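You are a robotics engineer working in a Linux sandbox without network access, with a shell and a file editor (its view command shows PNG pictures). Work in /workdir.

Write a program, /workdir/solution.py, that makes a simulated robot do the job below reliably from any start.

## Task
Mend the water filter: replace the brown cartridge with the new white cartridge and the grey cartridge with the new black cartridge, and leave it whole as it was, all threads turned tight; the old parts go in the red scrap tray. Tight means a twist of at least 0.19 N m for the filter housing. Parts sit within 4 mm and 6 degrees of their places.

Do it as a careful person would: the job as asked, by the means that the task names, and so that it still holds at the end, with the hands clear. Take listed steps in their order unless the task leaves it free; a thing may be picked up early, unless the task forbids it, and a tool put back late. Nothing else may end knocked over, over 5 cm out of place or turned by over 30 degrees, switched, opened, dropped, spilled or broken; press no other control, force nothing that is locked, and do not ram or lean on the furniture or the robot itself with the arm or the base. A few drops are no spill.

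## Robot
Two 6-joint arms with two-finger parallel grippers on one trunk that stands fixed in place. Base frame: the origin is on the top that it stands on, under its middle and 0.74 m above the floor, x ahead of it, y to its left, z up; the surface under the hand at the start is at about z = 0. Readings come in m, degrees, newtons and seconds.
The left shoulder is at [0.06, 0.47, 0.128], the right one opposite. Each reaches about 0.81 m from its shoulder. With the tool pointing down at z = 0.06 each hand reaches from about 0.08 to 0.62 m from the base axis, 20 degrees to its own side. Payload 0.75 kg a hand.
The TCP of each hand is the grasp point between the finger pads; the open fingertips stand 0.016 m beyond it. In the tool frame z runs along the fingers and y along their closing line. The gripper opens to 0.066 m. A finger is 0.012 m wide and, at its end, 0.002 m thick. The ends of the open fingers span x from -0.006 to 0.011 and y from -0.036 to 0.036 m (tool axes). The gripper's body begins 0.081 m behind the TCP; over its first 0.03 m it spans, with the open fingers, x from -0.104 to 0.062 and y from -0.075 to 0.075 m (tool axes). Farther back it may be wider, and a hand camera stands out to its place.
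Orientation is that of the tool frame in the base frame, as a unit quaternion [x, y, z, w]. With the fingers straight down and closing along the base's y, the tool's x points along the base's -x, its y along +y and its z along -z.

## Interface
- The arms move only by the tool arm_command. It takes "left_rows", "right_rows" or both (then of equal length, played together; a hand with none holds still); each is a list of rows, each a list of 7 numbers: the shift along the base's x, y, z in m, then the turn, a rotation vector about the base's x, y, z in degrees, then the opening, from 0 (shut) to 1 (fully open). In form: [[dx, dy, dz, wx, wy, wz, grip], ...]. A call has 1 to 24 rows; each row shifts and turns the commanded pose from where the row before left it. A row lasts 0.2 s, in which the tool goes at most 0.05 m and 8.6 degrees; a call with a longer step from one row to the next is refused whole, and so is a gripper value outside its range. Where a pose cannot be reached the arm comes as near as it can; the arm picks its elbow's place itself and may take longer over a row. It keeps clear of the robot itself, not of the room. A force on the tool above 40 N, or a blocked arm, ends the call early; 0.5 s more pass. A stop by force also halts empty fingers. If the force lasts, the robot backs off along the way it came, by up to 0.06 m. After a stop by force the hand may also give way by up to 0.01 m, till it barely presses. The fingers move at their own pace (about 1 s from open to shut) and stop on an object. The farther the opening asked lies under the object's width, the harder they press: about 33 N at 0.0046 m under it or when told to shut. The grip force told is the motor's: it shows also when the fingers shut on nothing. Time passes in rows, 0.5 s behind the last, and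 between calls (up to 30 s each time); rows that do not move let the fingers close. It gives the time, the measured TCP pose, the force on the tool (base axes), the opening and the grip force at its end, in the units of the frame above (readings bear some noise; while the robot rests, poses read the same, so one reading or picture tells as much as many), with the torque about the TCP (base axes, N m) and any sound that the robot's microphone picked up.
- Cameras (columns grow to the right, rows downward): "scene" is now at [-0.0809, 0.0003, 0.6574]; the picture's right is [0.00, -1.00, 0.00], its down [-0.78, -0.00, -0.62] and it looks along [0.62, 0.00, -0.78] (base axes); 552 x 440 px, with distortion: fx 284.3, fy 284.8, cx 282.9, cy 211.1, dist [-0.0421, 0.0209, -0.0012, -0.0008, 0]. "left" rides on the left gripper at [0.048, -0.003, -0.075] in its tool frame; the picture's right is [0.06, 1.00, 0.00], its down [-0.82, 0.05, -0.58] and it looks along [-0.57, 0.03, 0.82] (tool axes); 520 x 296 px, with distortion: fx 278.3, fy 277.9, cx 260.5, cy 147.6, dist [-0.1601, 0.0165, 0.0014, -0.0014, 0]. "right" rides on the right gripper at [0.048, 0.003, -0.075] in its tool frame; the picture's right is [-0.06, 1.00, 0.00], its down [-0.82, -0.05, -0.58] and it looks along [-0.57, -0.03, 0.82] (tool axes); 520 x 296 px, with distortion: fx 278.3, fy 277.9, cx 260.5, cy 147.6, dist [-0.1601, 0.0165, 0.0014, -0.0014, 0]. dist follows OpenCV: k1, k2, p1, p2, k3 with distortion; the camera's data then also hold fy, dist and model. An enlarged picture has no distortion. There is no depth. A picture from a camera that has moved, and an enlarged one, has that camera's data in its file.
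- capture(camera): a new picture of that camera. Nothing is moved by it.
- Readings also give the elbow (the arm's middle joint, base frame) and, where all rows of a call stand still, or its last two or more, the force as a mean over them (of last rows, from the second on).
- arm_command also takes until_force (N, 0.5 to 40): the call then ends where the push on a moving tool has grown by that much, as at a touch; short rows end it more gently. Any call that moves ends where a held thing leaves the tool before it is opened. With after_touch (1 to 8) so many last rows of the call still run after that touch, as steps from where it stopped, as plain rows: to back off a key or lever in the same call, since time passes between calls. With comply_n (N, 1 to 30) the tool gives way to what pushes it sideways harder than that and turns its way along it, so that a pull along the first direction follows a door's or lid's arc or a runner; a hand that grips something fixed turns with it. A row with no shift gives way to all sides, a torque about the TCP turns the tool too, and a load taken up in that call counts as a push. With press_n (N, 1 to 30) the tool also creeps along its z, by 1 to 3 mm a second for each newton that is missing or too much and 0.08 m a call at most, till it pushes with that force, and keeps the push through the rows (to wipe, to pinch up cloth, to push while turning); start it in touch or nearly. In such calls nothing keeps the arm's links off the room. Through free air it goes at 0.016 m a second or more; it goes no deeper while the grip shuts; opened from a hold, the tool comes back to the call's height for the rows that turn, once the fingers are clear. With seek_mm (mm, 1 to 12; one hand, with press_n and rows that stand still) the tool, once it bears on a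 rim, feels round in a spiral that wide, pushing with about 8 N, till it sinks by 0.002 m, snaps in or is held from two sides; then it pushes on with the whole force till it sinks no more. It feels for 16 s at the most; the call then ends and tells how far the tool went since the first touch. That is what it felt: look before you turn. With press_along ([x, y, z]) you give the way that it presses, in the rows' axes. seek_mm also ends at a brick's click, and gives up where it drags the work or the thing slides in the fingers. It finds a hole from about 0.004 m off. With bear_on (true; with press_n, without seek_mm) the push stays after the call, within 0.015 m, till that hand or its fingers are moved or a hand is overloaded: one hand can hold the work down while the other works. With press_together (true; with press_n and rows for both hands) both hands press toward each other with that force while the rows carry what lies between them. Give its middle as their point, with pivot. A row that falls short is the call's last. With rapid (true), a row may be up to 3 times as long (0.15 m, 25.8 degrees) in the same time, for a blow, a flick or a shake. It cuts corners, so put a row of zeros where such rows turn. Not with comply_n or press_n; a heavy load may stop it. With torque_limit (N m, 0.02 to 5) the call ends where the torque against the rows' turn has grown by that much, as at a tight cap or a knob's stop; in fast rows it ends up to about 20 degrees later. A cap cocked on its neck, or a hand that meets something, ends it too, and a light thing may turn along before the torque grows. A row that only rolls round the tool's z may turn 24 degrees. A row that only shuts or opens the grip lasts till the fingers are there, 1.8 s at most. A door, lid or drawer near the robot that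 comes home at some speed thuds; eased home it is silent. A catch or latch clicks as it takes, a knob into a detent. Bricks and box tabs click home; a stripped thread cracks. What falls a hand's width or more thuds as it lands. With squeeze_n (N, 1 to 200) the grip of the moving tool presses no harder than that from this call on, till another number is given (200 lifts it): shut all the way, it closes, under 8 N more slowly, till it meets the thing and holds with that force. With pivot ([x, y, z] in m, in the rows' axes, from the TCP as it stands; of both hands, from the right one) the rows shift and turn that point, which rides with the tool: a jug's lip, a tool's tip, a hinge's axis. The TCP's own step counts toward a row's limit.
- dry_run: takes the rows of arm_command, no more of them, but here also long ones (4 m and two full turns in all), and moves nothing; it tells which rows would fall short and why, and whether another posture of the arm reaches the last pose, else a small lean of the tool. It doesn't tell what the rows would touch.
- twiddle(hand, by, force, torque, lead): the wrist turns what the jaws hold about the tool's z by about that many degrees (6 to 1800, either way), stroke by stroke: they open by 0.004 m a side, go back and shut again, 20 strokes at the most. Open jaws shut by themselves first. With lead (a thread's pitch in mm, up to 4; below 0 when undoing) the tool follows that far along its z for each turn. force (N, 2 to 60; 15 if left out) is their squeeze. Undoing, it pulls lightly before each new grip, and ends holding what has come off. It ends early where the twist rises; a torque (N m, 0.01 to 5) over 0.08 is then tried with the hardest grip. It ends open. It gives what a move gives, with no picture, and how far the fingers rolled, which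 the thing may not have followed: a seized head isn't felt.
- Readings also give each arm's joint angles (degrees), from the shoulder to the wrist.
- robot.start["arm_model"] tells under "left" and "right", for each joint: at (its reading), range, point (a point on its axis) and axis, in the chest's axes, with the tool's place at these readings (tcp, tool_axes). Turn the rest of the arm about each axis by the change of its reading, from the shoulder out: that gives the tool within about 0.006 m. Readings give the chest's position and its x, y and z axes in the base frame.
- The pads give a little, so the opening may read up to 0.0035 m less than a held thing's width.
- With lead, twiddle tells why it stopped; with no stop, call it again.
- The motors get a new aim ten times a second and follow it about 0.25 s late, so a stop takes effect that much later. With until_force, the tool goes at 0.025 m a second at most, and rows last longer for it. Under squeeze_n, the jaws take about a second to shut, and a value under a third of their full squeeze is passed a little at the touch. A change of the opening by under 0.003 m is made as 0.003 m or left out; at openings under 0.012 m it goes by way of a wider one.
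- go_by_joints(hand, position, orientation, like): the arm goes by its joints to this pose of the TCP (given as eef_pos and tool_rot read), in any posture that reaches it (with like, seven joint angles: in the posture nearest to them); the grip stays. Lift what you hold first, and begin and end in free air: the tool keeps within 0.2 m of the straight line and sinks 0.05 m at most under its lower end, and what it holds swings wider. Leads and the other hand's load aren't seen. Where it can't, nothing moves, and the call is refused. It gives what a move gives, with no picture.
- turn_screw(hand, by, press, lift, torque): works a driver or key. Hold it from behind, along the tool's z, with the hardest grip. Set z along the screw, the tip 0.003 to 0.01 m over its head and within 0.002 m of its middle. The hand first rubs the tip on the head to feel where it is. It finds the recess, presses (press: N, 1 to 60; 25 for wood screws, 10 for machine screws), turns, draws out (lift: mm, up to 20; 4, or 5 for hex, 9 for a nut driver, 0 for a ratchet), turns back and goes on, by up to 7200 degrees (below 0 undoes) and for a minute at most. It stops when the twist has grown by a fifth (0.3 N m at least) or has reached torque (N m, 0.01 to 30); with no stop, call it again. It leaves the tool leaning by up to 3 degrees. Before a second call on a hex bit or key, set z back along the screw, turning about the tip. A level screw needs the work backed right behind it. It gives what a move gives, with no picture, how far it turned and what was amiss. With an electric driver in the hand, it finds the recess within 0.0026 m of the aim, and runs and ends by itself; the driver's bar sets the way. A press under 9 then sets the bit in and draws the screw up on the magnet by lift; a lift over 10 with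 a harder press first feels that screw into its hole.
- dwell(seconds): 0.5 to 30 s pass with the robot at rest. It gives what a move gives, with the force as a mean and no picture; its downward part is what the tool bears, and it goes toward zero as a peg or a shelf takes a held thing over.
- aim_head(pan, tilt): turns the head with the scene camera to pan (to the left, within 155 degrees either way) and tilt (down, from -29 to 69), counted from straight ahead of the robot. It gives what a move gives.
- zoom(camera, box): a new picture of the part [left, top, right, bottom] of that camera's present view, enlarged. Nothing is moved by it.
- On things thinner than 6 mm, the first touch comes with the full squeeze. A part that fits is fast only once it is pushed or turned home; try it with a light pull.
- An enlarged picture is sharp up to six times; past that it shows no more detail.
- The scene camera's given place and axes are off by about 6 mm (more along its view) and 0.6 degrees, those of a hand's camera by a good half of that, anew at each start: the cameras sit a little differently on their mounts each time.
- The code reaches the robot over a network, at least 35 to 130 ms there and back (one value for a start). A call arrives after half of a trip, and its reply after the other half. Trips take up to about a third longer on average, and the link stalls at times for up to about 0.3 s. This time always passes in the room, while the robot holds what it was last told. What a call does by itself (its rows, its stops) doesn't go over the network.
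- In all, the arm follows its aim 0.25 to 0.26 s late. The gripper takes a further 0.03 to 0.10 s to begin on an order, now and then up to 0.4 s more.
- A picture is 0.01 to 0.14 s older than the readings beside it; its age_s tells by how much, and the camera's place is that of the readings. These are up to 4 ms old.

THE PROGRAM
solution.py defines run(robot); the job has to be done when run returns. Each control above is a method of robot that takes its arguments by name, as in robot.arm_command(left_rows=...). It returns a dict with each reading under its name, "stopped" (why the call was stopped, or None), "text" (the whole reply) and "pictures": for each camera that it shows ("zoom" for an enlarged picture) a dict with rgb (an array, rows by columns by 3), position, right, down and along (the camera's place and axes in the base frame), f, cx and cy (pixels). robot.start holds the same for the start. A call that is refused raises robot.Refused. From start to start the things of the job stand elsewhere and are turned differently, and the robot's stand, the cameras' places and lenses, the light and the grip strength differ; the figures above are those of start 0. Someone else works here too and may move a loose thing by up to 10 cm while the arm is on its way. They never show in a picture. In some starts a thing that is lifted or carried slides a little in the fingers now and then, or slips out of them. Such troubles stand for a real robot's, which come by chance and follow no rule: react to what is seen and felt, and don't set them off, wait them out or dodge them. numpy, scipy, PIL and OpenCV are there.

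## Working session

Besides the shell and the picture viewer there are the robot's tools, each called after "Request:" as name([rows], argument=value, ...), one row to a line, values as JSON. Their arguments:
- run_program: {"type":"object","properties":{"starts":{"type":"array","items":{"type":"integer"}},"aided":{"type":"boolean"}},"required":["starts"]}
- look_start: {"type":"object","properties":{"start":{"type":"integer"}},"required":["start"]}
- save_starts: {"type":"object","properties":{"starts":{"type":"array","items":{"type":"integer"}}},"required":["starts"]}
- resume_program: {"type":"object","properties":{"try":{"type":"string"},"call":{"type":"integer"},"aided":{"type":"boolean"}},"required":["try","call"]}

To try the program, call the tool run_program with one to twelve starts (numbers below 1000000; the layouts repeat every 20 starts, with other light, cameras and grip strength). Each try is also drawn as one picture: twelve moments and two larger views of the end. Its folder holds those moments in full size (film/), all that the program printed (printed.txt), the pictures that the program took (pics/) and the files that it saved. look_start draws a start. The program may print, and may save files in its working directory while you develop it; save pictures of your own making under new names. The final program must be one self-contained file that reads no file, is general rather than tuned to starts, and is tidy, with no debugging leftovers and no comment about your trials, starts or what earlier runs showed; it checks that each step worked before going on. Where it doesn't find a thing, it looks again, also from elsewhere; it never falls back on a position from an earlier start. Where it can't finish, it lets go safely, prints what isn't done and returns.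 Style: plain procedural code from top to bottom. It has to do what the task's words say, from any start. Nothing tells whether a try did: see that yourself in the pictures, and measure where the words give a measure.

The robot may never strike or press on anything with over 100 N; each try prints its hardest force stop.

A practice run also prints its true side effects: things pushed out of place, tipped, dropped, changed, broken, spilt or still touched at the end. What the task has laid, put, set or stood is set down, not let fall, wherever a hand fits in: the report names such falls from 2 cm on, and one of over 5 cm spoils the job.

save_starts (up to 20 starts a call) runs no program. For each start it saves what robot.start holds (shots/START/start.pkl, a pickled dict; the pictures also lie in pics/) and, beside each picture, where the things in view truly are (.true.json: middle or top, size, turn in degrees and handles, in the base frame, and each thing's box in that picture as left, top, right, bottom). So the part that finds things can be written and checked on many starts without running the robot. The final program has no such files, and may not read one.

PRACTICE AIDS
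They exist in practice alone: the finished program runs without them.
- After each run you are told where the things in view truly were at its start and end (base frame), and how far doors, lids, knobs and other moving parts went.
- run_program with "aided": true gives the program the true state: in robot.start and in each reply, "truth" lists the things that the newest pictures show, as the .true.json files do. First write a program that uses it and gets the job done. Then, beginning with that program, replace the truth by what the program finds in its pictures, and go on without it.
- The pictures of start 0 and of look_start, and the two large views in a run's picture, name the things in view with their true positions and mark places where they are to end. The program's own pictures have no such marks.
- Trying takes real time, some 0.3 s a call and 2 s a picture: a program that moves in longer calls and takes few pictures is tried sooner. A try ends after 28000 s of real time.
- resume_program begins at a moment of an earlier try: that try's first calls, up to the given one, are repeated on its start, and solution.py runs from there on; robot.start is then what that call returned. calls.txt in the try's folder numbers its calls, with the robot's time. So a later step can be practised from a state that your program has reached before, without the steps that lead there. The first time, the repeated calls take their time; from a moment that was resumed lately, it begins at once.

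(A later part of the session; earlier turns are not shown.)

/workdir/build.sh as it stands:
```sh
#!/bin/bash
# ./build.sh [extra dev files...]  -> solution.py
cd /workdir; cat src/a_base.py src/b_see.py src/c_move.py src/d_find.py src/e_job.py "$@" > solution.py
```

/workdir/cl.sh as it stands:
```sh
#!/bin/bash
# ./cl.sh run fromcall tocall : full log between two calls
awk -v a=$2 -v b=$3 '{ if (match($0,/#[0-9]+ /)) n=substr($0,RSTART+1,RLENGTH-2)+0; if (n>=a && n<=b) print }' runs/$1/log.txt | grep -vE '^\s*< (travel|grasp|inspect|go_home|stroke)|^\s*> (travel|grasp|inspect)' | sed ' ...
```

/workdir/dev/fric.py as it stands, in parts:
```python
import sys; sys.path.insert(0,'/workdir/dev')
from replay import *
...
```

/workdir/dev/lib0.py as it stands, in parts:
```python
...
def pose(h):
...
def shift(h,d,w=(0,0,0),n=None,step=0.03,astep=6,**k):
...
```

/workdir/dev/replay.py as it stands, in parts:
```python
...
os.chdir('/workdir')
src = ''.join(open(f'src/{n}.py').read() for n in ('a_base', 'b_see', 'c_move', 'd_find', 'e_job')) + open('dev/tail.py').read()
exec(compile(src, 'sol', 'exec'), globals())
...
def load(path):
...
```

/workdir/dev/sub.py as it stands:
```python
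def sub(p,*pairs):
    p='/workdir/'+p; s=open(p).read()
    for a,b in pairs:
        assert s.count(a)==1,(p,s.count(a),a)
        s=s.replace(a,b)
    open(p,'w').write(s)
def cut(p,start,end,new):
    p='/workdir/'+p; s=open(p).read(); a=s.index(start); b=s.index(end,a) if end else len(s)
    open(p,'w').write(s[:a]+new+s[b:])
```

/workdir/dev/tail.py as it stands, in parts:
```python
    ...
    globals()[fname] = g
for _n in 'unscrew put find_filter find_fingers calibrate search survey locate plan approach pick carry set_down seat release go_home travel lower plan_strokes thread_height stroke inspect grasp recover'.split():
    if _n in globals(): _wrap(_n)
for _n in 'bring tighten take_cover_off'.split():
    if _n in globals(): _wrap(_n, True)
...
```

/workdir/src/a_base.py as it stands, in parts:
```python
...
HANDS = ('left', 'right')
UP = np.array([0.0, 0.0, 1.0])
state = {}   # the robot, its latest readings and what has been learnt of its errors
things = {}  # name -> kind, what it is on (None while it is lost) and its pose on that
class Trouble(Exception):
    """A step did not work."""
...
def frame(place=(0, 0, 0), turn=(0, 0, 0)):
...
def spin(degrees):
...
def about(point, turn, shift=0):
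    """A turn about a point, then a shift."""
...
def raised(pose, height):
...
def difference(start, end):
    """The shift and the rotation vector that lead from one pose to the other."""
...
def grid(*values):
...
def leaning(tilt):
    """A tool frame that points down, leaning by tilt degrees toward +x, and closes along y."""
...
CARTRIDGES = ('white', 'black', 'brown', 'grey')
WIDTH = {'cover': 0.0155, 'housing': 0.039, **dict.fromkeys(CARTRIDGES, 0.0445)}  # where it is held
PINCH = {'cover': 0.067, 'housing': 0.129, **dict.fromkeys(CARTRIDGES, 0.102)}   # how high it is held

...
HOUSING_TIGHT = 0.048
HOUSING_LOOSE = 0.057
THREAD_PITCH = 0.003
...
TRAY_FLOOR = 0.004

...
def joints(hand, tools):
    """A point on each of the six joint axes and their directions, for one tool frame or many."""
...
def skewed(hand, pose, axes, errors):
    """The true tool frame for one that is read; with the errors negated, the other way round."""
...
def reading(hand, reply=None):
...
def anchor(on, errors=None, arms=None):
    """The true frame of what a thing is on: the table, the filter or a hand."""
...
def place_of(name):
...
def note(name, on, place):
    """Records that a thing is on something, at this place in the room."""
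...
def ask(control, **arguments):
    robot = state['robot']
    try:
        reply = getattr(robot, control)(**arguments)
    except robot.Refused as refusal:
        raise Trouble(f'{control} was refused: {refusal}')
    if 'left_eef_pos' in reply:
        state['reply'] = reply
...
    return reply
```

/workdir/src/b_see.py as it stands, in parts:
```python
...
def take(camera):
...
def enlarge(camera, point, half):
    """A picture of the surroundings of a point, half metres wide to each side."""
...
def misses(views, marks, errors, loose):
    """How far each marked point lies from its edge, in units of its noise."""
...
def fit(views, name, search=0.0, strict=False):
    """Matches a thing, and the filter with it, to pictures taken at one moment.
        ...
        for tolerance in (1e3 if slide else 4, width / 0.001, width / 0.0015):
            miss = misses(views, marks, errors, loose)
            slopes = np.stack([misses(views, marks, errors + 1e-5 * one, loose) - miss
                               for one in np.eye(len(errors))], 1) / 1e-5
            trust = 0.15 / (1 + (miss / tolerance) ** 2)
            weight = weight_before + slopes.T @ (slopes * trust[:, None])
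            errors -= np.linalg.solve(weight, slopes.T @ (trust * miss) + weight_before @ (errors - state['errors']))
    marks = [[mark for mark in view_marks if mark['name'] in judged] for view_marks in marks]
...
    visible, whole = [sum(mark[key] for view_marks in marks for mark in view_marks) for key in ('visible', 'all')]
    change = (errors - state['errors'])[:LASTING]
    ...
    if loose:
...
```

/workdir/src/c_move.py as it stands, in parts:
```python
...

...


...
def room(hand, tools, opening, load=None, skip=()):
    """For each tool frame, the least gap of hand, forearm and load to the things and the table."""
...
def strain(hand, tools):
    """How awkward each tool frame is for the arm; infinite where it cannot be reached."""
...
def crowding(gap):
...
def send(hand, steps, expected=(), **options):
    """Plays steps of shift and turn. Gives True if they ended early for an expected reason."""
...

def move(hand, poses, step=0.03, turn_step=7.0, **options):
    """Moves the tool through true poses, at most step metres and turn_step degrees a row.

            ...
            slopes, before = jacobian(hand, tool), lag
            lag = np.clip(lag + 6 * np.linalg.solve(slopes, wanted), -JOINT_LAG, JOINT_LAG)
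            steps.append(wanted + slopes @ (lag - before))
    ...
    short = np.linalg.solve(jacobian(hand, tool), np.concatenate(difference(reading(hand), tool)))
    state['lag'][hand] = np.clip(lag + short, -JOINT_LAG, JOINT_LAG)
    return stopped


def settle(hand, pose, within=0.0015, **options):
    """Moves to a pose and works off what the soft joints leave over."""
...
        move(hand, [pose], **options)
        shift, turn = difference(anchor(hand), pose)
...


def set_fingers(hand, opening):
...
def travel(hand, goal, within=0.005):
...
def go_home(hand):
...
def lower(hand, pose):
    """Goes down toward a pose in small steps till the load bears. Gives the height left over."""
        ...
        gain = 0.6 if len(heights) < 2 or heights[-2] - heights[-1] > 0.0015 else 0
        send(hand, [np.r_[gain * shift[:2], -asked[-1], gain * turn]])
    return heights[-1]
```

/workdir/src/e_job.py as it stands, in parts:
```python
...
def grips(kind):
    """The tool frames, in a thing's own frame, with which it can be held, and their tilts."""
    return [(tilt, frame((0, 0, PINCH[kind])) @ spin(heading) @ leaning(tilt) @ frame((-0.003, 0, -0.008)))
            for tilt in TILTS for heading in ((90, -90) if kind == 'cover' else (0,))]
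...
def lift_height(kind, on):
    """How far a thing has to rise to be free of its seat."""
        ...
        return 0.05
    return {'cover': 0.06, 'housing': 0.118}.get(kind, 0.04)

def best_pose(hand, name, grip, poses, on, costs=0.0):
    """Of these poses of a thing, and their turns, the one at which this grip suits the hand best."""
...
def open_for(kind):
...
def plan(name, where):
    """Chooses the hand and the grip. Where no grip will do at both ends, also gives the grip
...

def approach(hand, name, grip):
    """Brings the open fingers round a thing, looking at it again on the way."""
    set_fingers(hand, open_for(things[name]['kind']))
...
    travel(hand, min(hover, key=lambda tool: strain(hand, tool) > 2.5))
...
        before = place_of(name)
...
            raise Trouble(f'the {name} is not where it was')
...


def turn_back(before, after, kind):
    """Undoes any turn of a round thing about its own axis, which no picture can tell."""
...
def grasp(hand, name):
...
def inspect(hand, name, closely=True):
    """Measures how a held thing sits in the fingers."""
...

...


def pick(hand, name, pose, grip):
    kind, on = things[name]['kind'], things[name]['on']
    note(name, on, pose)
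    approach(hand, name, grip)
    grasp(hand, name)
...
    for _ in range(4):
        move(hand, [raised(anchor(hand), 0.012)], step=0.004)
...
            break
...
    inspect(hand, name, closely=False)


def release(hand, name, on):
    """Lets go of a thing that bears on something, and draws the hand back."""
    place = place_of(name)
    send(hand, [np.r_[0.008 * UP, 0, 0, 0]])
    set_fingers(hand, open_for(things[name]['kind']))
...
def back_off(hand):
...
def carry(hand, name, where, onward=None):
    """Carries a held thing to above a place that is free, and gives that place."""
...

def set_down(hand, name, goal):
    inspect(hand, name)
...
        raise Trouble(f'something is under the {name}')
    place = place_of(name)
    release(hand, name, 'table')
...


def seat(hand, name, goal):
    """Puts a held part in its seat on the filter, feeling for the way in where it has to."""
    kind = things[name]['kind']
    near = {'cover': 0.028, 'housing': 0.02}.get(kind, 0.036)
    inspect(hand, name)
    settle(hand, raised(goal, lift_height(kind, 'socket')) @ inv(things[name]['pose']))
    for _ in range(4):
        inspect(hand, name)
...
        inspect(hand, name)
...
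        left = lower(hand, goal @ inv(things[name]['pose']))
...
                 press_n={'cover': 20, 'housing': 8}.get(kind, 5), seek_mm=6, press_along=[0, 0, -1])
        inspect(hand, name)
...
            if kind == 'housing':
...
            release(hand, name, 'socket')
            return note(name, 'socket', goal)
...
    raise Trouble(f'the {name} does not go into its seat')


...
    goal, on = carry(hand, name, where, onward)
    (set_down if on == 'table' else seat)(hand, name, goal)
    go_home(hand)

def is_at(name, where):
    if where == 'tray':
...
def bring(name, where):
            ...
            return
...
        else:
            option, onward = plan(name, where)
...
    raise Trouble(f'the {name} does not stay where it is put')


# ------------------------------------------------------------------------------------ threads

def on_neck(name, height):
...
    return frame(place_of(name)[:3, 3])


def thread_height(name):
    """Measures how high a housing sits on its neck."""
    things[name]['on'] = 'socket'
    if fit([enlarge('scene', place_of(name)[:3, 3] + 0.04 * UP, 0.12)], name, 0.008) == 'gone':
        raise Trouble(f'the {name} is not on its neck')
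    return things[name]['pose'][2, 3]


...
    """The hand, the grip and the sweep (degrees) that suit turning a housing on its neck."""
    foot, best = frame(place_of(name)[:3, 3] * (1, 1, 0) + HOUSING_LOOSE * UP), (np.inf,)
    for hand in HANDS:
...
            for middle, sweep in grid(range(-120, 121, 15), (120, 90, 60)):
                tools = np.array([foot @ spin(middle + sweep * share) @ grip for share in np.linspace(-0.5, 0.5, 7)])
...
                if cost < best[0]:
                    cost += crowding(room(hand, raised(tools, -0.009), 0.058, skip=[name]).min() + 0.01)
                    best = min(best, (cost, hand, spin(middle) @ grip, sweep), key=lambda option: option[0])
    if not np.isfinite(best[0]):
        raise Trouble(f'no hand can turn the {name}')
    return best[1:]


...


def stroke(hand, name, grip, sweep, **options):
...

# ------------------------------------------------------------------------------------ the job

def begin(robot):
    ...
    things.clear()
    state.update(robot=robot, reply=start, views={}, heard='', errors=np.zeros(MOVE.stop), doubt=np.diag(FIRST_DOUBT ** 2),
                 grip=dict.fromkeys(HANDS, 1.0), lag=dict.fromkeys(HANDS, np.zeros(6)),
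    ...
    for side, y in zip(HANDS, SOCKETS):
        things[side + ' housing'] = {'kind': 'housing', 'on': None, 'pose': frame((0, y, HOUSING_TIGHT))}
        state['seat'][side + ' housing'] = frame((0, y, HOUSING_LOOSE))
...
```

Request:
run_program(starts=[1,3])

```text
start 1: the program ran to its end; ended at 429 s after 391 calls; force stops 0; side effects: none; picture: runs/021_start1/film.png
truly, at the start (base frame, m): white cartridge middle [0.392, 0.1, 0.06], turned 75.0 degrees; black cartridge middle [0.238, 0.075, 0.06], turned 151.0 degrees; filter housing middle [0.38, -0.04, 0.115], turned -90.0 degrees; filter housing middle [0.38, -0.18, 0.115], turned -90.0 degrees; white filter cover middle [0.38, -0.11, 0.176], turned -90.0 degrees; brown cartridge middle [0.38, -0.04, 0.096], turned -90.0 degrees; grey cartridge middle [0.38, -0.18, 0.096], turned -90.0 degrees; red scrap tray top [0.32, -0.42, 0.004], turned -90.0 degrees; red scrap tray middle [0.32, -0.42, 0.02], turned -90.0 degrees
truly, at the end (base frame, m): white cartridge middle [0.392, 0.1, 0.06], turned 75.0 degrees; black cartridge middle [0.238, 0.075, 0.06], turned 151.0 degrees; filter housing middle [0.38, -0.04, 0.115], turned -90.0 degrees; filter housing middle [0.38, -0.18, 0.115], turned -90.0 degrees; white filter cover middle [0.38, -0.11, 0.176], turned -90.0 degrees; brown cartridge middle [0.38, -0.04, 0.096], turned -90.0 degrees; grey cartridge middle [0.38, -0.18, 0.096], turned -90.0 degrees; red scrap tray top [0.32, -0.42, 0.004], turned -90.0 degrees; red scrap tray middle [0.32, -0.42, 0.02], turned -90.0 degrees
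l 0 0 its [6, 4, 2, 1, 3, 2, 6, 2, 2, 4] maxerr 1.3 stroke [[-3, 3, 5], [-2, 2, 4], [-4, 3, 2], [1, 0, -1]]
l 12 6 its [1, 7, 1, 4, 1, 3, 3, 4, 1, 3] maxerr 1.5 stroke [[-3, -1, -3], [1, 4, -5], [-2, -1, 0], [1, 2, -3]]
l 17 6 its [2, 4, 2, 2, 2, 2, 2, 2, 2, 4] maxerr 1.4 stroke [[2, -3, -3], [2, 2, -5], [-2, -3, -6], [1, 1, -3]]
l 17 14 its [1, 2, 2, 6, 8, 2, 5, 1, 2, 3] maxerr 1.4 stroke [[0, -2, -1], [2, 1, -7], [-1, -1, -4], [1, 1, -6]]
r 0 0 its [4, 4, 3, 5, 2, 3, 2, 3, 2, 3] maxerr 1.5 stroke [[0, -2, -1], [-1, -1, 1], [-3, -4, 2], [-2, -1, -4]]
r 12 6 its [4, 3, 2, 2, 3, 8, 1, 1, 6, 2] maxerr 2.2 stroke [[1, -2, -3], [-2, 2, -4], [1, -2, -4], [0, -1, -4]]
r 17 6 its [3, 3, 3, 3, 2, 4, 3, 2, 8, 4] maxerr 1.7 stroke [[4, 2, -3], [-2, 2, -5], [2, -2, -5], [-1, 3, -5]]
r 17 14 its [2, 1, 2, 2, 2, 2, 2, 5, 7, 4] maxerr 1.5 stroke [[1, 1, -2], [1, 2, -6], [3, -2, -5], [-2, 2, -5]]
calls 391 clock 429.1 cpu 2

start 3: the program ran to its end; ended at 471 s after 399 calls; force stops 0; side effects: none; picture: runs/021_start3/film.png
truly, at the start (base frame, m): white cartridge middle [0.266, 0.282, 0.06], turned 170.0 degrees; black cartridge middle [0.388, 0.268, 0.06], turned 130.0 degrees; filter housing middle [0.33, 0.11, 0.115], turned -90.0 degrees; filter housing middle [0.33, -0.03, 0.115], turned -90.0 degrees; white filter cover middle [0.33, 0.04, 0.176], turned -90.0 degrees; brown cartridge middle [0.33, 0.11, 0.096], turned -90.0 degrees; grey cartridge middle [0.33, -0.03, 0.096], turned -90.0 degrees; red scrap tray top [0.27, -0.27, 0.004], turned -90.0 degrees; red scrap tray middle [0.27, -0.27, 0.02], turned -90.0 degrees; leaflet middle [0.607, 0.309, 0.133], turned -77.0 degrees
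truly, at the end (base frame, m): white cartridge middle [0.266, 0.282, 0.06], turned 170.0 degrees; black cartridge middle [0.388, 0.268, 0.06], turned 130.0 degrees; filter housing middle [0.33, 0.11, 0.115], turned -90.0 degrees; filter housing middle [0.33, -0.03, 0.115], turned -90.0 degrees; white filter cover middle [0.33, 0.04, 0.176], turned -90.0 degrees; brown cartridge middle [0.33, 0.11, 0.096], turned -90.0 degrees; grey cartridge middle [0.33, -0.03, 0.096], turned -90.0 degrees; red scrap tray top [0.27, -0.27, 0.004], turned -90.0 degrees; red scrap tray middle [0.27, -0.27, 0.02], turned -90.0 degrees; leaflet middle [0.607, 0.309, 0.133], turned -77.0 degrees
l 0 0 its [1, 2, 2, 1, 4, 3, 3, 8, 2, 8] maxerr 2.4 stroke [[0, 1, 1], [-4, 6, 3], [1, 0, -1], [-3, 5, 4]]
l 12 6 its [7, 2, 6, 2, 2, 3, 2, 5, 4, 2] maxerr 1.4 stroke [[-1, -2, 2], [0, 1, -4], [-2, -1, -1], [1, 2, -2]]
l 17 6 its [2, 2, 5, 4, 2, 2, 2, 3, 1, 2] maxerr 1.5 stroke [[2, -2, 0], [2, 0, -5], [0, -2, -3], [1, 0, -4]]
l 17 14 its [2, 8, 7, 2, 2, 3, 8, 2, 2, 1] maxerr 1.5 stroke [[0, -5, -1], [3, 1, -4], [-1, -3, -4], [1, 2, -3]]
r 0 0 its [2, 4, 5, 3, 4, 5, 3, 2, 2, 4] maxerr 1.5 stroke [[0, 0, -1], [-1, -1, 1], [-1, -6, 6], [-3, -2, 7]]
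r 12 6 its [3, 2, 3, 2, 2, 3, 6, 4, 1, 2] maxerr 1.3 stroke [[0, -3, -2], [-2, 0, -4], [0, -3, -1], [-2, 1, -3]]
r 17 6 its [4, 1, 2, 2, 2, 3, 3, 7, 2, 2] maxerr 1.5 stroke [[4, 1, -1], [-1, 1, -4], [2, 0, -3], [-2, 3, -4]]
r 17 14 its [2, 6, 1, 2, 2, 6, 5, 5, 7, 2] maxerr 1.4 stroke [[2, -2, -2], [-1, 1, -2], [2, -2, -4], [-1, 2, -2]]
calls 399 clock 470.9 cpu 2
```

```bash
cd /workdir; cat > /tmp/e2.py <<'E'
import sys; sys.path.insert(0,'/workdir/dev')
from sub import *
sub('src/c_move.py',("JOINT_LAG = np.array([0.002, 0.016, 0.004, 0.001, 0.001, 0.001])\nGAIN = 6\n","JOINT_LAG = np.array([0.002, 0.015, 0.004, 0.001, 0.001, 0.001])\n"),
    ("lag + GAIN *","lag + 6 *"),("    for _ in range(8):\n        move(","    for _ in range(10):\n        move("))
sub('src/a_base.py',("'housing': 0.1275,","'housing': 0.129,"),("THREAD_PITCH = 0.003\n","THREAD_PITCH = 0.003\nTIGHTENING = 0.45      # N m as read, which leaves room for the wrist's friction\n"))
sub('src/b_see.py',("""    matched = (abs(misses(views, marks, errors, loose)) < (5 if name in ('tray', 'leaflet') else 2)).sum()
""","""    allowed = [np.full(len(mark['edges']), max(5 if name in ('tray', 'leaflet') else 2, 0.0012 * mark['scale'] / mark['noise']))
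               for view_marks in marks for mark in view_marks]
    matched = (abs(misses(views, marks, errors, loose)) < np.concatenate([[]] + allowed)).sum()
"""))
sub('src/e_job.py',("leaning(tilt) @ frame((0, 0, -0.008))","leaning(tilt) @ frame((-0.003, 0, -0.008))"),("'housing': 0.112}","'housing': 0.118}"))
cut('src/e_job.py','def approach(','def turn_back(','''def approach(hand, name, grip):
    """Brings the open fingers round a thing, looking at it again on the way."""
    set_fingers(hand, open_for(things[name]['kind']))
    hover = [place_of(name) @ grip @ frame((0, 0, -far)) for far in (0.07, 0.05, 0.035)]
    travel(hand, min(hover, key=lambda tool: strain(hand, tool) > 2.5))
    for back in (0.03, 0.0, None):
        before = place_of(name)
        found = fit([take(hand)], name, 0.02 if back else 0.005)
        if back and found == 'gone':
            found = fit([take('scene')], name)
        if back and found == 'gone' or norm(difference(before, place_of(name))[0]) > 0.025:
            raise Trouble(f'the {name} is not where it was')
        things[name]['pose'] = things[name]['pose'] @ turn_back(before, place_of(name), things[name]['kind'])
        if back is not None or norm(difference(anchor(hand), place_of(name) @ grip)[0]) > 0.002:
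            settle(hand, place_of(name) @ grip @ frame((0, 0, -(back or 0))), 0.002, step=0.012)


''')
cut('src/e_job.py','def pick(','def release(','''def slide(hand, name, base, height):
    """Takes a held thing straight up or down, to some height over a pose."""
    tool = base @ inv(things[name]['pose'])
    now = anchor(hand)[2, 3] - tool[2, 3]
    for stage in np.linspace(now, height, int(abs(height - now) / 0.03) + 2)[1:]:
        settle(hand, raised(tool, stage), 0.002, step=0.008)


def pick(hand, name, pose, grip):
    kind, on = things[name]['kind'], things[name]['on']
    note(name, on, pose)
    approach(hand, name, grip)
    grasp(hand, name)
    start = place_of(name)
    note(name, hand, start)
    for _ in range(4):
        move(hand, [raised(anchor(hand), 0.012)], step=0.004)
        if place_of(name)[2, 3] > start[2, 3] + 0.008:
            break
    slide(hand, name, start, lift_height(kind, on))
    inspect(hand, name, closely=False)


''')
cut('src/e_job.py','def bring_down(','def is_at(','''def set_down(hand, name, goal):
    inspect(hand, name)
    slide(hand, name, goal, 0.02)
    if lower(hand, goal @ inv(things[name]['pose'])) > 0.01:
        raise Trouble(f'something is under the {name}')
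    place = place_of(name)
    release(hand, name, 'table')
    note(name, 'table', frame((place - goal)[:3, 3] * (1, 1, 0)) @ goal)


def seat(hand, name, goal):
    """Puts a held part in its seat on the filter, feeling for the way in where it has to."""
    kind = things[name]['kind']
    near = {'cover': 0.028, 'housing': 0.02}.get(kind, 0.036)
    inspect(hand, name)
    settle(hand, raised(goal, lift_height(kind, 'socket')) @ inv(things[name]['pose']))
    for _ in range(4):
        inspect(hand, name)
        slide(hand, name, goal, near)
        inspect(hand, name)
        settle(hand, raised(goal, near) @ inv(things[name]['pose']))
        state['heard'] = ''
        left = lower(hand, goal @ inv(things[name]['pose']))
        if left > 0.0015 + 0.0025 * (kind in CARTRIDGES) or kind == 'cover':
            send(hand, [np.zeros(6)] * 2, expected=['sank', 'felt', 'gave up', 'snap'],
                 press_n={'cover': 20, 'housing': 8}.get(kind, 5), seek_mm=6, press_along=[0, 0, -1])
        inspect(hand, name)
        left = place_of(name)[2, 3] - goal[2, 3]
        if 'snap' in state['heard'] if kind == 'cover' else -0.004 < left < 0.002 + 0.003 * (kind in CARTRIDGES):
            if kind == 'housing':
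                move(hand, [about(goal[:3, 3], -0.4 * UP) @ anchor(hand)], turn_step=5)
            release(hand, name, 'socket')
            return note(name, 'socket', goal)
        slide(hand, name, goal, near)
    raise Trouble(f'the {name} does not go into its seat')


def put(hand, name, where, onward=None):
    goal, on = carry(hand, name, where, onward)
    (set_down if on == 'table' else seat)(hand, name, goal)
    go_home(hand)


''')
sub('src/e_job.py',("""        option, onward = plan(name, where)
        hand = option['hand']
        pick(hand, name, option['pose'], option['grip'])
        goal, on = carry(hand, name, where, onward)
        (set_down if on == 'table' else seat)(hand, name, goal)
        go_home(hand)
""","""        if things[name]['kind'] == 'housing' and things[name]['on'] != 'table':
            put(unscrew(name), name, where)
        else:
            option, onward = plan(name, where)
            pick(option['hand'], name, option['pose'], option['grip'])
            put(option['hand'], name, where, onward)
"""))
cut('src/e_job.py','def plan_strokes(','# ------------------------------------------------------------------------------------ the job','''def on_neck(name, height):
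    """Records that a housing sits this high on its neck. Gives the frame of its foot."""
    height = np.clip(height, HOUSING_TIGHT, HOUSING_LOOSE)
    things[name].update(on='socket', pose=frame((*state['seat'][name][:2, 3], height)))
    return frame(place_of(name)[:3, 3])


def thread_height(name):
    """Measures how high a housing sits on its neck."""
    things[name]['on'] = 'socket'
    if fit([enlarge('scene', place_of(name)[:3, 3] + 0.04 * UP, 0.12)], name, 0.008) == 'gone':
        raise Trouble(f'the {name} is not on its neck')
    return things[name]['pose'][2, 3]


def plan_strokes(name, lifting):
    """The hand, the grip and the sweep (degrees) that suit turning a housing on its neck."""
    foot, best = frame(place_of(name)[:3, 3] * (1, 1, 0) + HOUSING_LOOSE * UP), (np.inf,)
    for hand in HANDS:
        for tilt, grip in grips('housing')[:9]:
            basic = (tilt / 15) ** 2 + (best_pose(hand, name, grip, [foot], 'socket')[0] if lifting else 0)
            for middle, sweep in grid(range(-120, 121, 15), (120, 90, 60)):
                tools = np.array([foot @ spin(middle + sweep * share) @ grip for share in np.linspace(-0.5, 0.5, 7)])
                cost = basic + strain(hand, raised(tools, 0.012 * lifting)).max() + 3 * 120 / sweep
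                if cost < best[0]:
                    cost += crowding(room(hand, raised(tools, -0.009), 0.058, skip=[name]).min() + 0.01)
                    best = min(best, (cost, hand, spin(middle) @ grip, sweep), key=lambda option: option[0])
    if not np.isfinite(best[0]):
        raise Trouble(f'no hand can turn the {name}')
    return best[1:]


def reach_for_knob(name, way):
    """Brings a hand to a housing that is to be turned left (way 1) or right (-1)."""
    hand, grip, sweep = plan_strokes(name, way > 0)
    foot = on_neck(name, thread_height(name))
    approach(hand, name, inv(place_of(name)) @ foot @ spin(-way * sweep / 2) @ grip)
    return hand, grip, way * sweep


def stroke(hand, name, grip, sweep, **options):
    """Takes hold of a housing's knob and turns it by sweep degrees, following the thread.

    Gives the housing's pose in the hand, and whether the turn was stopped.
    """
    height = things[name]['pose'][2, 3]
    foot = on_neck(name, height)
    settle(hand, foot @ spin(-sweep / 2) @ grip, turn_step=8)
    grasp(hand, name)
    held = inv(anchor(hand)) @ foot
    poses = [on_neck(name, height + share * sweep / 360 * THREAD_PITCH) @ spin((share - 0.5) * sweep) @ grip
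             for share in np.linspace(0, 1, 9)[1:]]
    return held, move(hand, poses, **options)


def unscrew(name):
    """Turns a housing till it follows a light pull, and lifts it off. Gives the hand that holds it."""
    hand, grip, sweep = reach_for_knob(name, 1)
    for count in range(int(2200 / sweep)):
        if count % 4 == 0:
            on_neck(name, thread_height(name))
        held, _ = stroke(hand, name, grip, sweep, turn_step=8)
        if things[name]['pose'][2, 3] > HOUSING_LOOSE - 0.0012 or count == 0:
            turned = anchor(hand)
            move(hand, [raised(turned, 0.01)], step=0.004)
            if (anchor(hand) @ held)[2, 3] > place_of(name)[2, 3] + 0.007:
                foot = on_neck(name, HOUSING_LOOSE)
                things[name].update(on=hand, pose=held)
                foot = best_pose(hand, name, inv(held), [foot], 'socket')[1]
                settle(hand, raised(foot, 0.014) @ inv(held), 0.002, turn_step=5)
                slide(hand, name, foot, lift_height('housing', 'socket'))
                return hand
            send(hand, [np.r_[-0.012 * UP, 0, 0, 0]])
        set_fingers(hand, open_for('housing'))
    raise Trouble(f'the {name} does not come loose')


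def tighten(name):
    hand, grip, sweep = reach_for_knob(name, -1)
    for count in range(int(1700 / -sweep)):
        if count % 3 == 0:
            on_neck(name, thread_height(name))
        nearly_home = things[name]['pose'][2, 3] < HOUSING_TIGHT + 0.0025
        _, stopped = stroke(hand, name, grip, sweep, turn_step=2.6 if nearly_home else 6,
                            torque_limit=0.3, expected=['torque'])
        for _ in range(8 if stopped else 0):
            if state['reply'][hand + '_ft_torque'][2] > TIGHTENING:
                break
            send(hand, [np.r_[0, 0, 0, -np.radians(1.5) * UP]])
        twist = state['reply'][hand + '_ft_torque'][2]
        set_fingers(hand, open_for('housing'))
        if twist > TIGHTENING:
            if thread_height(name) > HOUSING_TIGHT + 0.0015:
                raise Trouble(f'the {name} jams before it is home')
            on_neck(name, HOUSING_TIGHT)
            things[name]['on'] = 'filter'
            back_off(hand)
            return go_home(hand)
    raise Trouble(f'the {name} does not get tight')


''')
sub('src/e_job.py',("""'pose': frame((0, y, HOUSING_TIGHT)),
                                     'neck': np.array([0, y, 0])}""","""'pose': frame((0, y, HOUSING_TIGHT))}"""),
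    ("        unscrew(side + ' housing')\n",""),("views={},","views={}, heard='',"))
sub('src/a_base.py',("        state['reply'] = reply\n","        state['reply'] = reply\n        state['heard'] += ' '.join(line for line in reply['text'].splitlines() if line.startswith('heard'))\n"))
sub('dev/tail.py',("'bring unscrew tighten take_cover_off'","'bring tighten take_cover_off'"),("'find_filter find_fingers","'unscrew put find_filter find_fingers"))
E
python3 /tmp/e2.py; ./build.sh dev/tail.py; python3 -c "import solution"; grep -h "heard" runs/020_start0/log.txt | head -2 | cut -c150-
```

```text
: pop']
```

Request:
run_program(starts=[0,1], aided=true)

```text
start 0: the program ran to its end; ended at 95 s after 65 calls; force stops 1, the hardest at 40 N; side effects: wf cover is still touched; picture: runs/022_start0/film.png
truly, at the start (base frame, m): white cartridge middle [0.144, 0.128, 0.06], turned 6.0 degrees; black cartridge middle [0.356, 0.31, 0.06], turned 30.0 degrees; filter housing middle [0.33, 0.16, 0.115], turned -90.0 degrees; filter housing middle [0.33, 0.02, 0.115], turned -90.0 degrees; white filter cover middle [0.33, 0.09, 0.176], turned -90.0 degrees; brown cartridge middle [0.33, 0.16, 0.096], turned -90.0 degrees; grey cartridge middle [0.33, 0.02, 0.096], turned -90.0 degrees; red scrap tray top [0.27, -0.22, 0.004], turned -90.0 degrees; leaflet middle [0.569, 0.396, 0.133], turned -100.0 degrees; red scrap tray middle [0.27, -0.22, 0.02], turned -90.0 degrees
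truly, at the end (base frame, m): white cartridge middle [0.144, 0.128, 0.06], turned 6.0 degrees; black cartridge middle [0.356, 0.31, 0.06], turned 30.0 degrees; filter housing middle [0.33, 0.16, 0.115], turned -90.0 degrees; filter housing middle [0.33, 0.02, 0.115], turned -90.0 degrees; white filter cover middle [0.331, 0.089, 0.178], turned -90.0 degrees; brown cartridge middle [0.33, 0.16, 0.096], turned -90.0 degrees; grey cartridge middle [0.33, 0.02, 0.096], turned -90.0 degrees; red scrap tray top [0.27, -0.22, 0.004], turned -90.0 degrees; red scrap tray middle [0.27, -0.22, 0.02], turned -90.0 degrees; leaflet middle [0.569, 0.396, 0.133], turned -100.0 degrees
FAILED Trouble('stopped in row 4 (left hand): the force on the tool passed its limit at 40 N (the readings are from after the stop); the commanded pose is now the measured one') ['take_cover_off', 'bring', 'pick', 'move', 'send']
calls 65 clock 94.6 cpu 27

start 1: the program ran to its end; ended at 97 s after 68 calls; force stops 0; side effects: wf cover is still touched; picture: runs/022_start1/film.png
truly, at the start (base frame, m): white cartridge middle [0.392, 0.1, 0.06], turned 75.0 degrees; black cartridge middle [0.238, 0.075, 0.06], turned 151.0 degrees; filter housing middle [0.38, -0.04, 0.115], turned -90.0 degrees; filter housing middle [0.38, -0.18, 0.115], turned -90.0 degrees; white filter cover middle [0.38, -0.11, 0.176], turned -90.0 degrees; brown cartridge middle [0.38, -0.04, 0.096], turned -90.0 degrees; grey cartridge middle [0.38, -0.18, 0.096], turned -90.0 degrees; red scrap tray top [0.32, -0.42, 0.004], turned -90.0 degrees; red scrap tray middle [0.32, -0.42, 0.02], turned -90.0 degrees
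truly, at the end (base frame, m): white cartridge middle [0.392, 0.1, 0.06], turned 75.0 degrees; black cartridge middle [0.238, 0.075, 0.06], turned 151.0 degrees; filter housing middle [0.38, -0.04, 0.115], turned -90.0 degrees; filter housing middle [0.38, -0.18, 0.115], turned -90.0 degrees; white filter cover middle [0.383, -0.111, 0.186], turned -91.0 degrees; brown cartridge middle [0.38, -0.04, 0.096], turned -90.0 degrees; grey cartridge middle [0.38, -0.18, 0.096], turned -90.0 degrees; red scrap tray top [0.32, -0.42, 0.004], turned -90.0 degrees; red scrap tray middle [0.32, -0.42, 0.02], turned -90.0 degrees; leaflet middle [0.654, 0.196, 0.133], turned -100.0 degrees
FAILED Trouble('stopped in row 4 (right hand): the arm was blocked; the commanded pose is now the measured one') ['take_cover_off', 'bring', 'pick', 'slide', 'settle', 'move', 'send']
calls 68 clock 97.3 cpu 26
```

```bash
cd /workdir; W=200 ./cl.sh 022_start0 56 66 | grep -v File | head -20; W=200 ./cl.sh 022_start1 58 68 | head -20; echo; W=200 ./cl.sh 020_start0 58 72 | grep '#'
```

```text
 #57 l t=86.0 n=3 d [ -1.4 -6.2 -34.6] [ 0.7 0.8 -0.3] p [0.3313 0.0901 0.2117] F [2.4, -1.4, 5.4] T [0.3, 0.12, 0.01] o 0.036 
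 FIT024 cover socket ['left'] -> seen m/v/w 105/114/171 sur 0 c=[0.3324 0.0855 0.1758] tilt=0.9 yaw=0.3 ERR=[ 2.4 -4.5 -0.2] ttilt=0 tyaw=-90.0
 #59 l t=87.3 n=1 d [ 1.8 -4.6 3.1] [ 0.2 -0.8 0.1] p [0.3308 0.0859 0.2096] F [-9.2, 11.4, -6.5] T [-0.26, -0.16, 0.04] o 0.036 
 #60 l t=88.1 n=1 d [1.5 0.4 3.4] [-0.3 -0.1 0.1] p [0.3316 0.085 0.2115] F [-8.1, 10.6, -6.2] T [-0.21, -0.24, 0.07] o 0.036 
 < approach c=[0.3324 0.0855 0.1758] tilt=0.9 yaw=0.3 ERR=[ 2.4 -4.5 -0.2] ttilt=0 tyaw=-90.0
 #61 l t=89.2 n=1 d [0. 0. 0.] [0. 0. 0.] p [0.3313 0.085 0.2117] F [-9.2, 9.7, -1.1] T [-0.36, -0.33, 0.07] o 0.0153 
 #62 l t=90.6 n=4 d [ 0.7 -0.4 10.4] [0.2 0. 0.2] p [0.3314 0.0847 0.2118] F [-13.5, 15.7, -12.4] T [-0.4, -0.48, 0.06] o 0.0154 
 #63 l t=92.0 n=4 d [ 1.1 -1.3 3. ] [0.9 0.7 0.1] p [0.3314 0.0845 0.2121] F [-15.7, 18.5, -14.4] T [-0.44, -0.45, -0.01] o 0.0154 
 #64 l t=93.4 n=4 d [ 0.9 -1.1 2.3] [1. 0.8 0.1] p [0.3316 0.0842 0.2122] F [-19.9, 24.4, -17.1] T [-0.45, -0.6, 0.0] o 0.0154 
 #65 l t=94.6 n=4 d [ 1. -1.4 3. ] [0.9 0.7 0.1] p [0.3331 0.0832 0.2143] F [7.5, -9.5, 12.2] T [0.14, -0.15, -0.02] o 0.0154 stopped in row 4 (left hand): the force on the tool passed its limit at 40
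 ! pick TROUBLE stopped in row 4 (left hand): the force on the tool passed its limit at 40 N (the readings are from after the stop); the commanded pose is now the measured one
 ! bring TROUBLE stopped in row 4 (left hand): the force on the tool passed its limit at 40 N (the readings are from after the stop); the commanded pose is now the measured one
! take_cover_off TROUBLE stopped in row 4 (left hand): the force on the tool passed its limit at 40 N (the readings are from after the stop); the commanded pose is now the measured one
Traceback (most recent call last):
! take_cover_off TROUBLE stopped in row 4 (right hand): the arm was blocked; the commanded pose is now the measured one
Traceback (most recent call last):
 File "solution.py", line 1417, in run
 _run(robot)
 ~~~~^^^^^^^
 File "solution.py", line 1326, in run
 take_cover_off()

 #58 l t=91.3 n=1 d [ 1.2 -2. -2.2] [ 0.3 0.2 -0.1] p [0.3298 0.0926 0.2173] F [-7.0, 9.1, -5.8] T [-0.31, -0.16, 0.02] o 0.036 
 #59 l t=92.1 n=1 d [ 1.8 -0.5 -4.8] [0.4 0.5 0.1] p [0.33 0.0919 0.2151] F [-9.5, 11.3, -7.2] T [-0.19, -0.22, 0.07] o 0.036 
 #60 l t=92.8 n=1 d [ 1.7 0. -3.1] [0.2 0.1 0.2] p [0.3314 0.0924 0.2143] F [-3.9, 4.5, 0.7] T [0.28, 0.13, 0.01] o 0.036 
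 #61 l t=93.6 n=1 d [ 0.5 -0.4 -2.4] [0.2 0.1 0.2] p [0.333 0.0922 0.2118] F [-4.5, 4.7, -0.9] T [-0.02, -0.08, -0.03] o 0.036 
 #63 l t=94.6 n=1 d [-0.6 -4.9 -0.4] [ 1.4 -0.2 0.3] p [0.3337 0.0895 0.2092] F [-9.2, 11.8, -6.3] T [-0.24, -0.14, -0.01] o 0.036 
 #64 l t=95.4 n=1 d [-1. -1.8 1.8] [-0. -0.1 -0.2] p [0.3327 0.0853 0.211 ] F [-8.4, 11.6, -7.6] T [-0.26, -0.14, 0.02] o 0.036 
 #65 l t=96.1 n=1 d [-0.2 1.6 0.3] [-0.3 -0.2 -0.1] p [0.3335 0.0848 0.2101] F [3.8, -5.0, 5.2] T [0.2, 0.27, 0.0] o 0.036 
 #66 l t=96.9 n=1 d [-0.9 2. 1.1] [-0.1 0.1 -0. ] p [0.3328 0.0855 0.2082] F [6.5, -8.0, 5.2] T [0.22, 0.2, -0.04] o 0.036 
 #67 l t=97.7 n=1 d [-0.3 1.4 2.6] [-0.4 -0.1 -0. ] p [0.3323 0.086 0.2061] F [7.7, -9.6, 4.5] T [0.3, 0.16, -0.01] o 0.036 
 #68 l t=98.5 n=1 d [0.1 1.1 4.3] [-0.5 -0.3 0. ] p [0.3326 0.0865 0.2059] F [6.1, -9.9, 1.6] T [0.09, 0.05, -0.03] o 0.036 
 #69 l t=99.2 n=1 d [-0.2 0.6 4.4] [-0.3 -0.3 0.1] p [0.3324 0.0869 0.2086] F [7.4, -11.1, 3.1] T [0.1, -0.04, 0.01] o 0.036 
 #70 l t=100.4 n=1 d [0. 0. 0.] [0. 0. 0.] p [0.3312 0.0869 0.2087] F [6.0, -10.5, -0.1] T [0.36, 0.29, 0.02] o 0.0153 
 #71 l t=101.5 n=3 d [ 0. 0. 12.] [-0. -0. 0.1] p [0.3308 0.0883 0.22 ] F [-2.4, 2.8, -8.0] T [-0.3, -0.13, -0.03] o 0.0153 ['heard: pop']
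 #72 l t=102.7 n=3 d [ 0. 0. 12.] [-0. -0. 0.1] p [0.3313 0.089 0.2341] F [-4.5, 4.5, -8.6] T [-0.28, -0.16, 0.0] o 0.0153 
```

```bash
cd /workdir; cat > /tmp/e3.py <<'E'
import sys; sys.path.insert(0,'/workdir/dev')
from sub import *
sub('src/c_move.py',("step=0.03, turn_step=7.0, **options):","step=0.03, turn_step=7.0, lead=6, **options):"),
    ("lag + 6 *","lag + lead *"),
    ("np.clip(lag + short, -JOINT_LAG, JOINT_LAG)\n    return stopped\n","""np.clip(lag + short, -JOINT_LAG, JOINT_LAG) * (not stopped)
    return stopped


def nudge(hand, shift, turn=(0, 0, 0)):
    \"\"\"Adds a small step to the command, as is needed where the hand may bear on something.\"\"\"
    tool = anchor(hand)
    move(hand, [about(tool[:3, 3], turn, shift) @ tool], step=0.0085, lead=0)
"""),
    ("send(hand, [np.r_[gain * shift[:2], -asked[-1], gain * turn]])","nudge(hand, np.r_[gain * shift[:2], -asked[-1]], gain * turn)"))
sub('src/e_job.py',("        move(hand, [raised(anchor(hand), 0.012)], step=0.004)\n","        nudge(hand, 0.01 * UP)\n"),
    ("    for _ in range(4):\n        nudge(hand, 0.01 * UP)","    for _ in range(6):\n        nudge(hand, 0.01 * UP)"),
    ("send(hand, [np.r_[0.008 * UP, 0, 0, 0]])","nudge(hand, 0.008 * UP)"),
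    ("""            turned = anchor(hand)
            move(hand, [raised(turned, 0.01)], step=0.004)
""","""            nudge(hand, 0.02 * UP)
"""),("send(hand, [np.r_[-0.012 * UP, 0, 0, 0]])","nudge(hand, -0.02 * UP)"),
    ("send(hand, [np.r_[0, 0, 0, -np.radians(1.5) * UP]])","nudge(hand, 0 * UP, -np.radians(1.5) * UP)"))
E
python3 /tmp/e3.py; ./build.sh dev/tail.py; python3 - <<'E'
import sys; sys.path.insert(0,'/workdir/dev')
from replay import *
import pickle
# how exact is the inverse of skewed?
s=pickle.load(open('runs/022_start0/fit024.pkl','rb')); state.update(errors=s['errors'],shoulder=s['shoulder'],reply=s['reply'])
for h in HANDS:
    T=anchor(h); back=skewed(h,T,joints(h,T),-state['errors']); print(h,np.concatenate(difference(reading(h),back))*1000, norm(joints(h,T)[0][3]-state['shoulder'][h]))
E
```

```text
left [ 0.0164 -0.0021  0.0064 -0.0091 -0.052   0.0877] 0.5257213262404375
right [-0.0681  0.0491 -0.0014  0.3365  0.2816 -0.2869] 0.4704361315197179
```

Request:
run_program(starts=[0,1], aided=true)

```text
start 0: the program ran to its end; ended at 118 s after 88 calls; force stops 1, the hardest at 40 N; side effects: wf cover is still touched; picture: runs/023_start0/film.png
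truly, at the start (base frame, m): white cartridge middle [0.144, 0.128, 0.06], turned 6.0 degrees; black cartridge middle [0.356, 0.31, 0.06], turned 30.0 degrees; filter housing middle [0.33, 0.16, 0.115], turned -90.0 degrees; filter housing middle [0.33, 0.02, 0.115], turned -90.0 degrees; white filter cover middle [0.33, 0.09, 0.176], turned -90.0 degrees; brown cartridge middle [0.33, 0.16, 0.096], turned -90.0 degrees; grey cartridge middle [0.33, 0.02, 0.096], turned -90.0 degrees; red scrap tray top [0.27, -0.22, 0.004], turned -90.0 degrees; leaflet middle [0.569, 0.396, 0.133], turned -100.0 degrees; red scrap tray middle [0.27, -0.22, 0.02], turned -90.0 degrees
truly, at the end (base frame, m): white cartridge middle [0.144, 0.128, 0.06], turned 6.0 degrees; black cartridge middle [0.356, 0.31, 0.06], turned 30.0 degrees; filter housing middle [0.33, 0.16, 0.115], turned -90.0 degrees; filter housing middle [0.33, 0.02, 0.115], turned -90.0 degrees; white filter cover middle [0.282, 0.512, 0.036], turned 89.0 degrees; brown cartridge middle [0.33, 0.16, 0.096], turned -90.0 degrees; grey cartridge middle [0.33, 0.02, 0.096], turned -90.0 degrees; red scrap tray top [0.27, -0.22, 0.004], turned -90.0 degrees; leaflet middle [0.569, 0.396, 0.133], turned -100.0 degrees; red scrap tray middle [0.27, -0.22, 0.02], turned -90.0 degrees
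FAILED Trouble('stopped in row 1 (left hand): the force on the tool passed its limit at 40 N (the readings are from after the stop); the commanded pose is now the measured one') ['take_cover_off', 'bring', 'put', 'set_down', 'lower', 'nudge', 'move', 'send']
calls 88 clock 118.0 cpu 32

start 1: the program ran to its end; ended at 246 s after 223 calls; force stops 0; side effects: none; picture: runs/023_start1/film.png
truly, at the start (base frame, m): white cartridge middle [0.392, 0.1, 0.06], turned 75.0 degrees; black cartridge middle [0.238, 0.075, 0.06], turned 151.0 degrees; filter housing middle [0.38, -0.04, 0.115], turned -90.0 degrees; filter housing middle [0.38, -0.18, 0.115], turned -90.0 degrees; white filter cover middle [0.38, -0.11, 0.176], turned -90.0 degrees; brown cartridge middle [0.38, -0.04, 0.096], turned -90.0 degrees; grey cartridge middle [0.38, -0.18, 0.096], turned -90.0 degrees; red scrap tray top [0.32, -0.42, 0.004], turned -90.0 degrees; red scrap tray middle [0.32, -0.42, 0.02], turned -90.0 degrees
truly, at the end (base frame, m): white cartridge middle [0.392, 0.1, 0.06], turned 75.0 degrees; black cartridge middle [0.238, 0.075, 0.06], turned 151.0 degrees; filter housing middle [0.38, -0.04, 0.115], turned -90.0 degrees; filter housing middle [0.38, -0.18, 0.115], turned -90.0 degrees; white filter cover middle [0.126, -0.181, 0.036], turned -150.0 degrees; brown cartridge middle [0.38, -0.04, 0.096], turned -90.0 degrees; grey cartridge middle [0.38, -0.18, 0.096], turned -90.0 degrees; red scrap tray top [0.32, -0.42, 0.004], turned -90.0 degrees; red scrap tray middle [0.32, -0.42, 0.02], turned -90.0 degrees
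FAILED Trouble('the right hand has no hold of the left housing') ['bring', 'unscrew', 'stroke', 'grasp']
calls 223 clock 246.1 cpu 42
```

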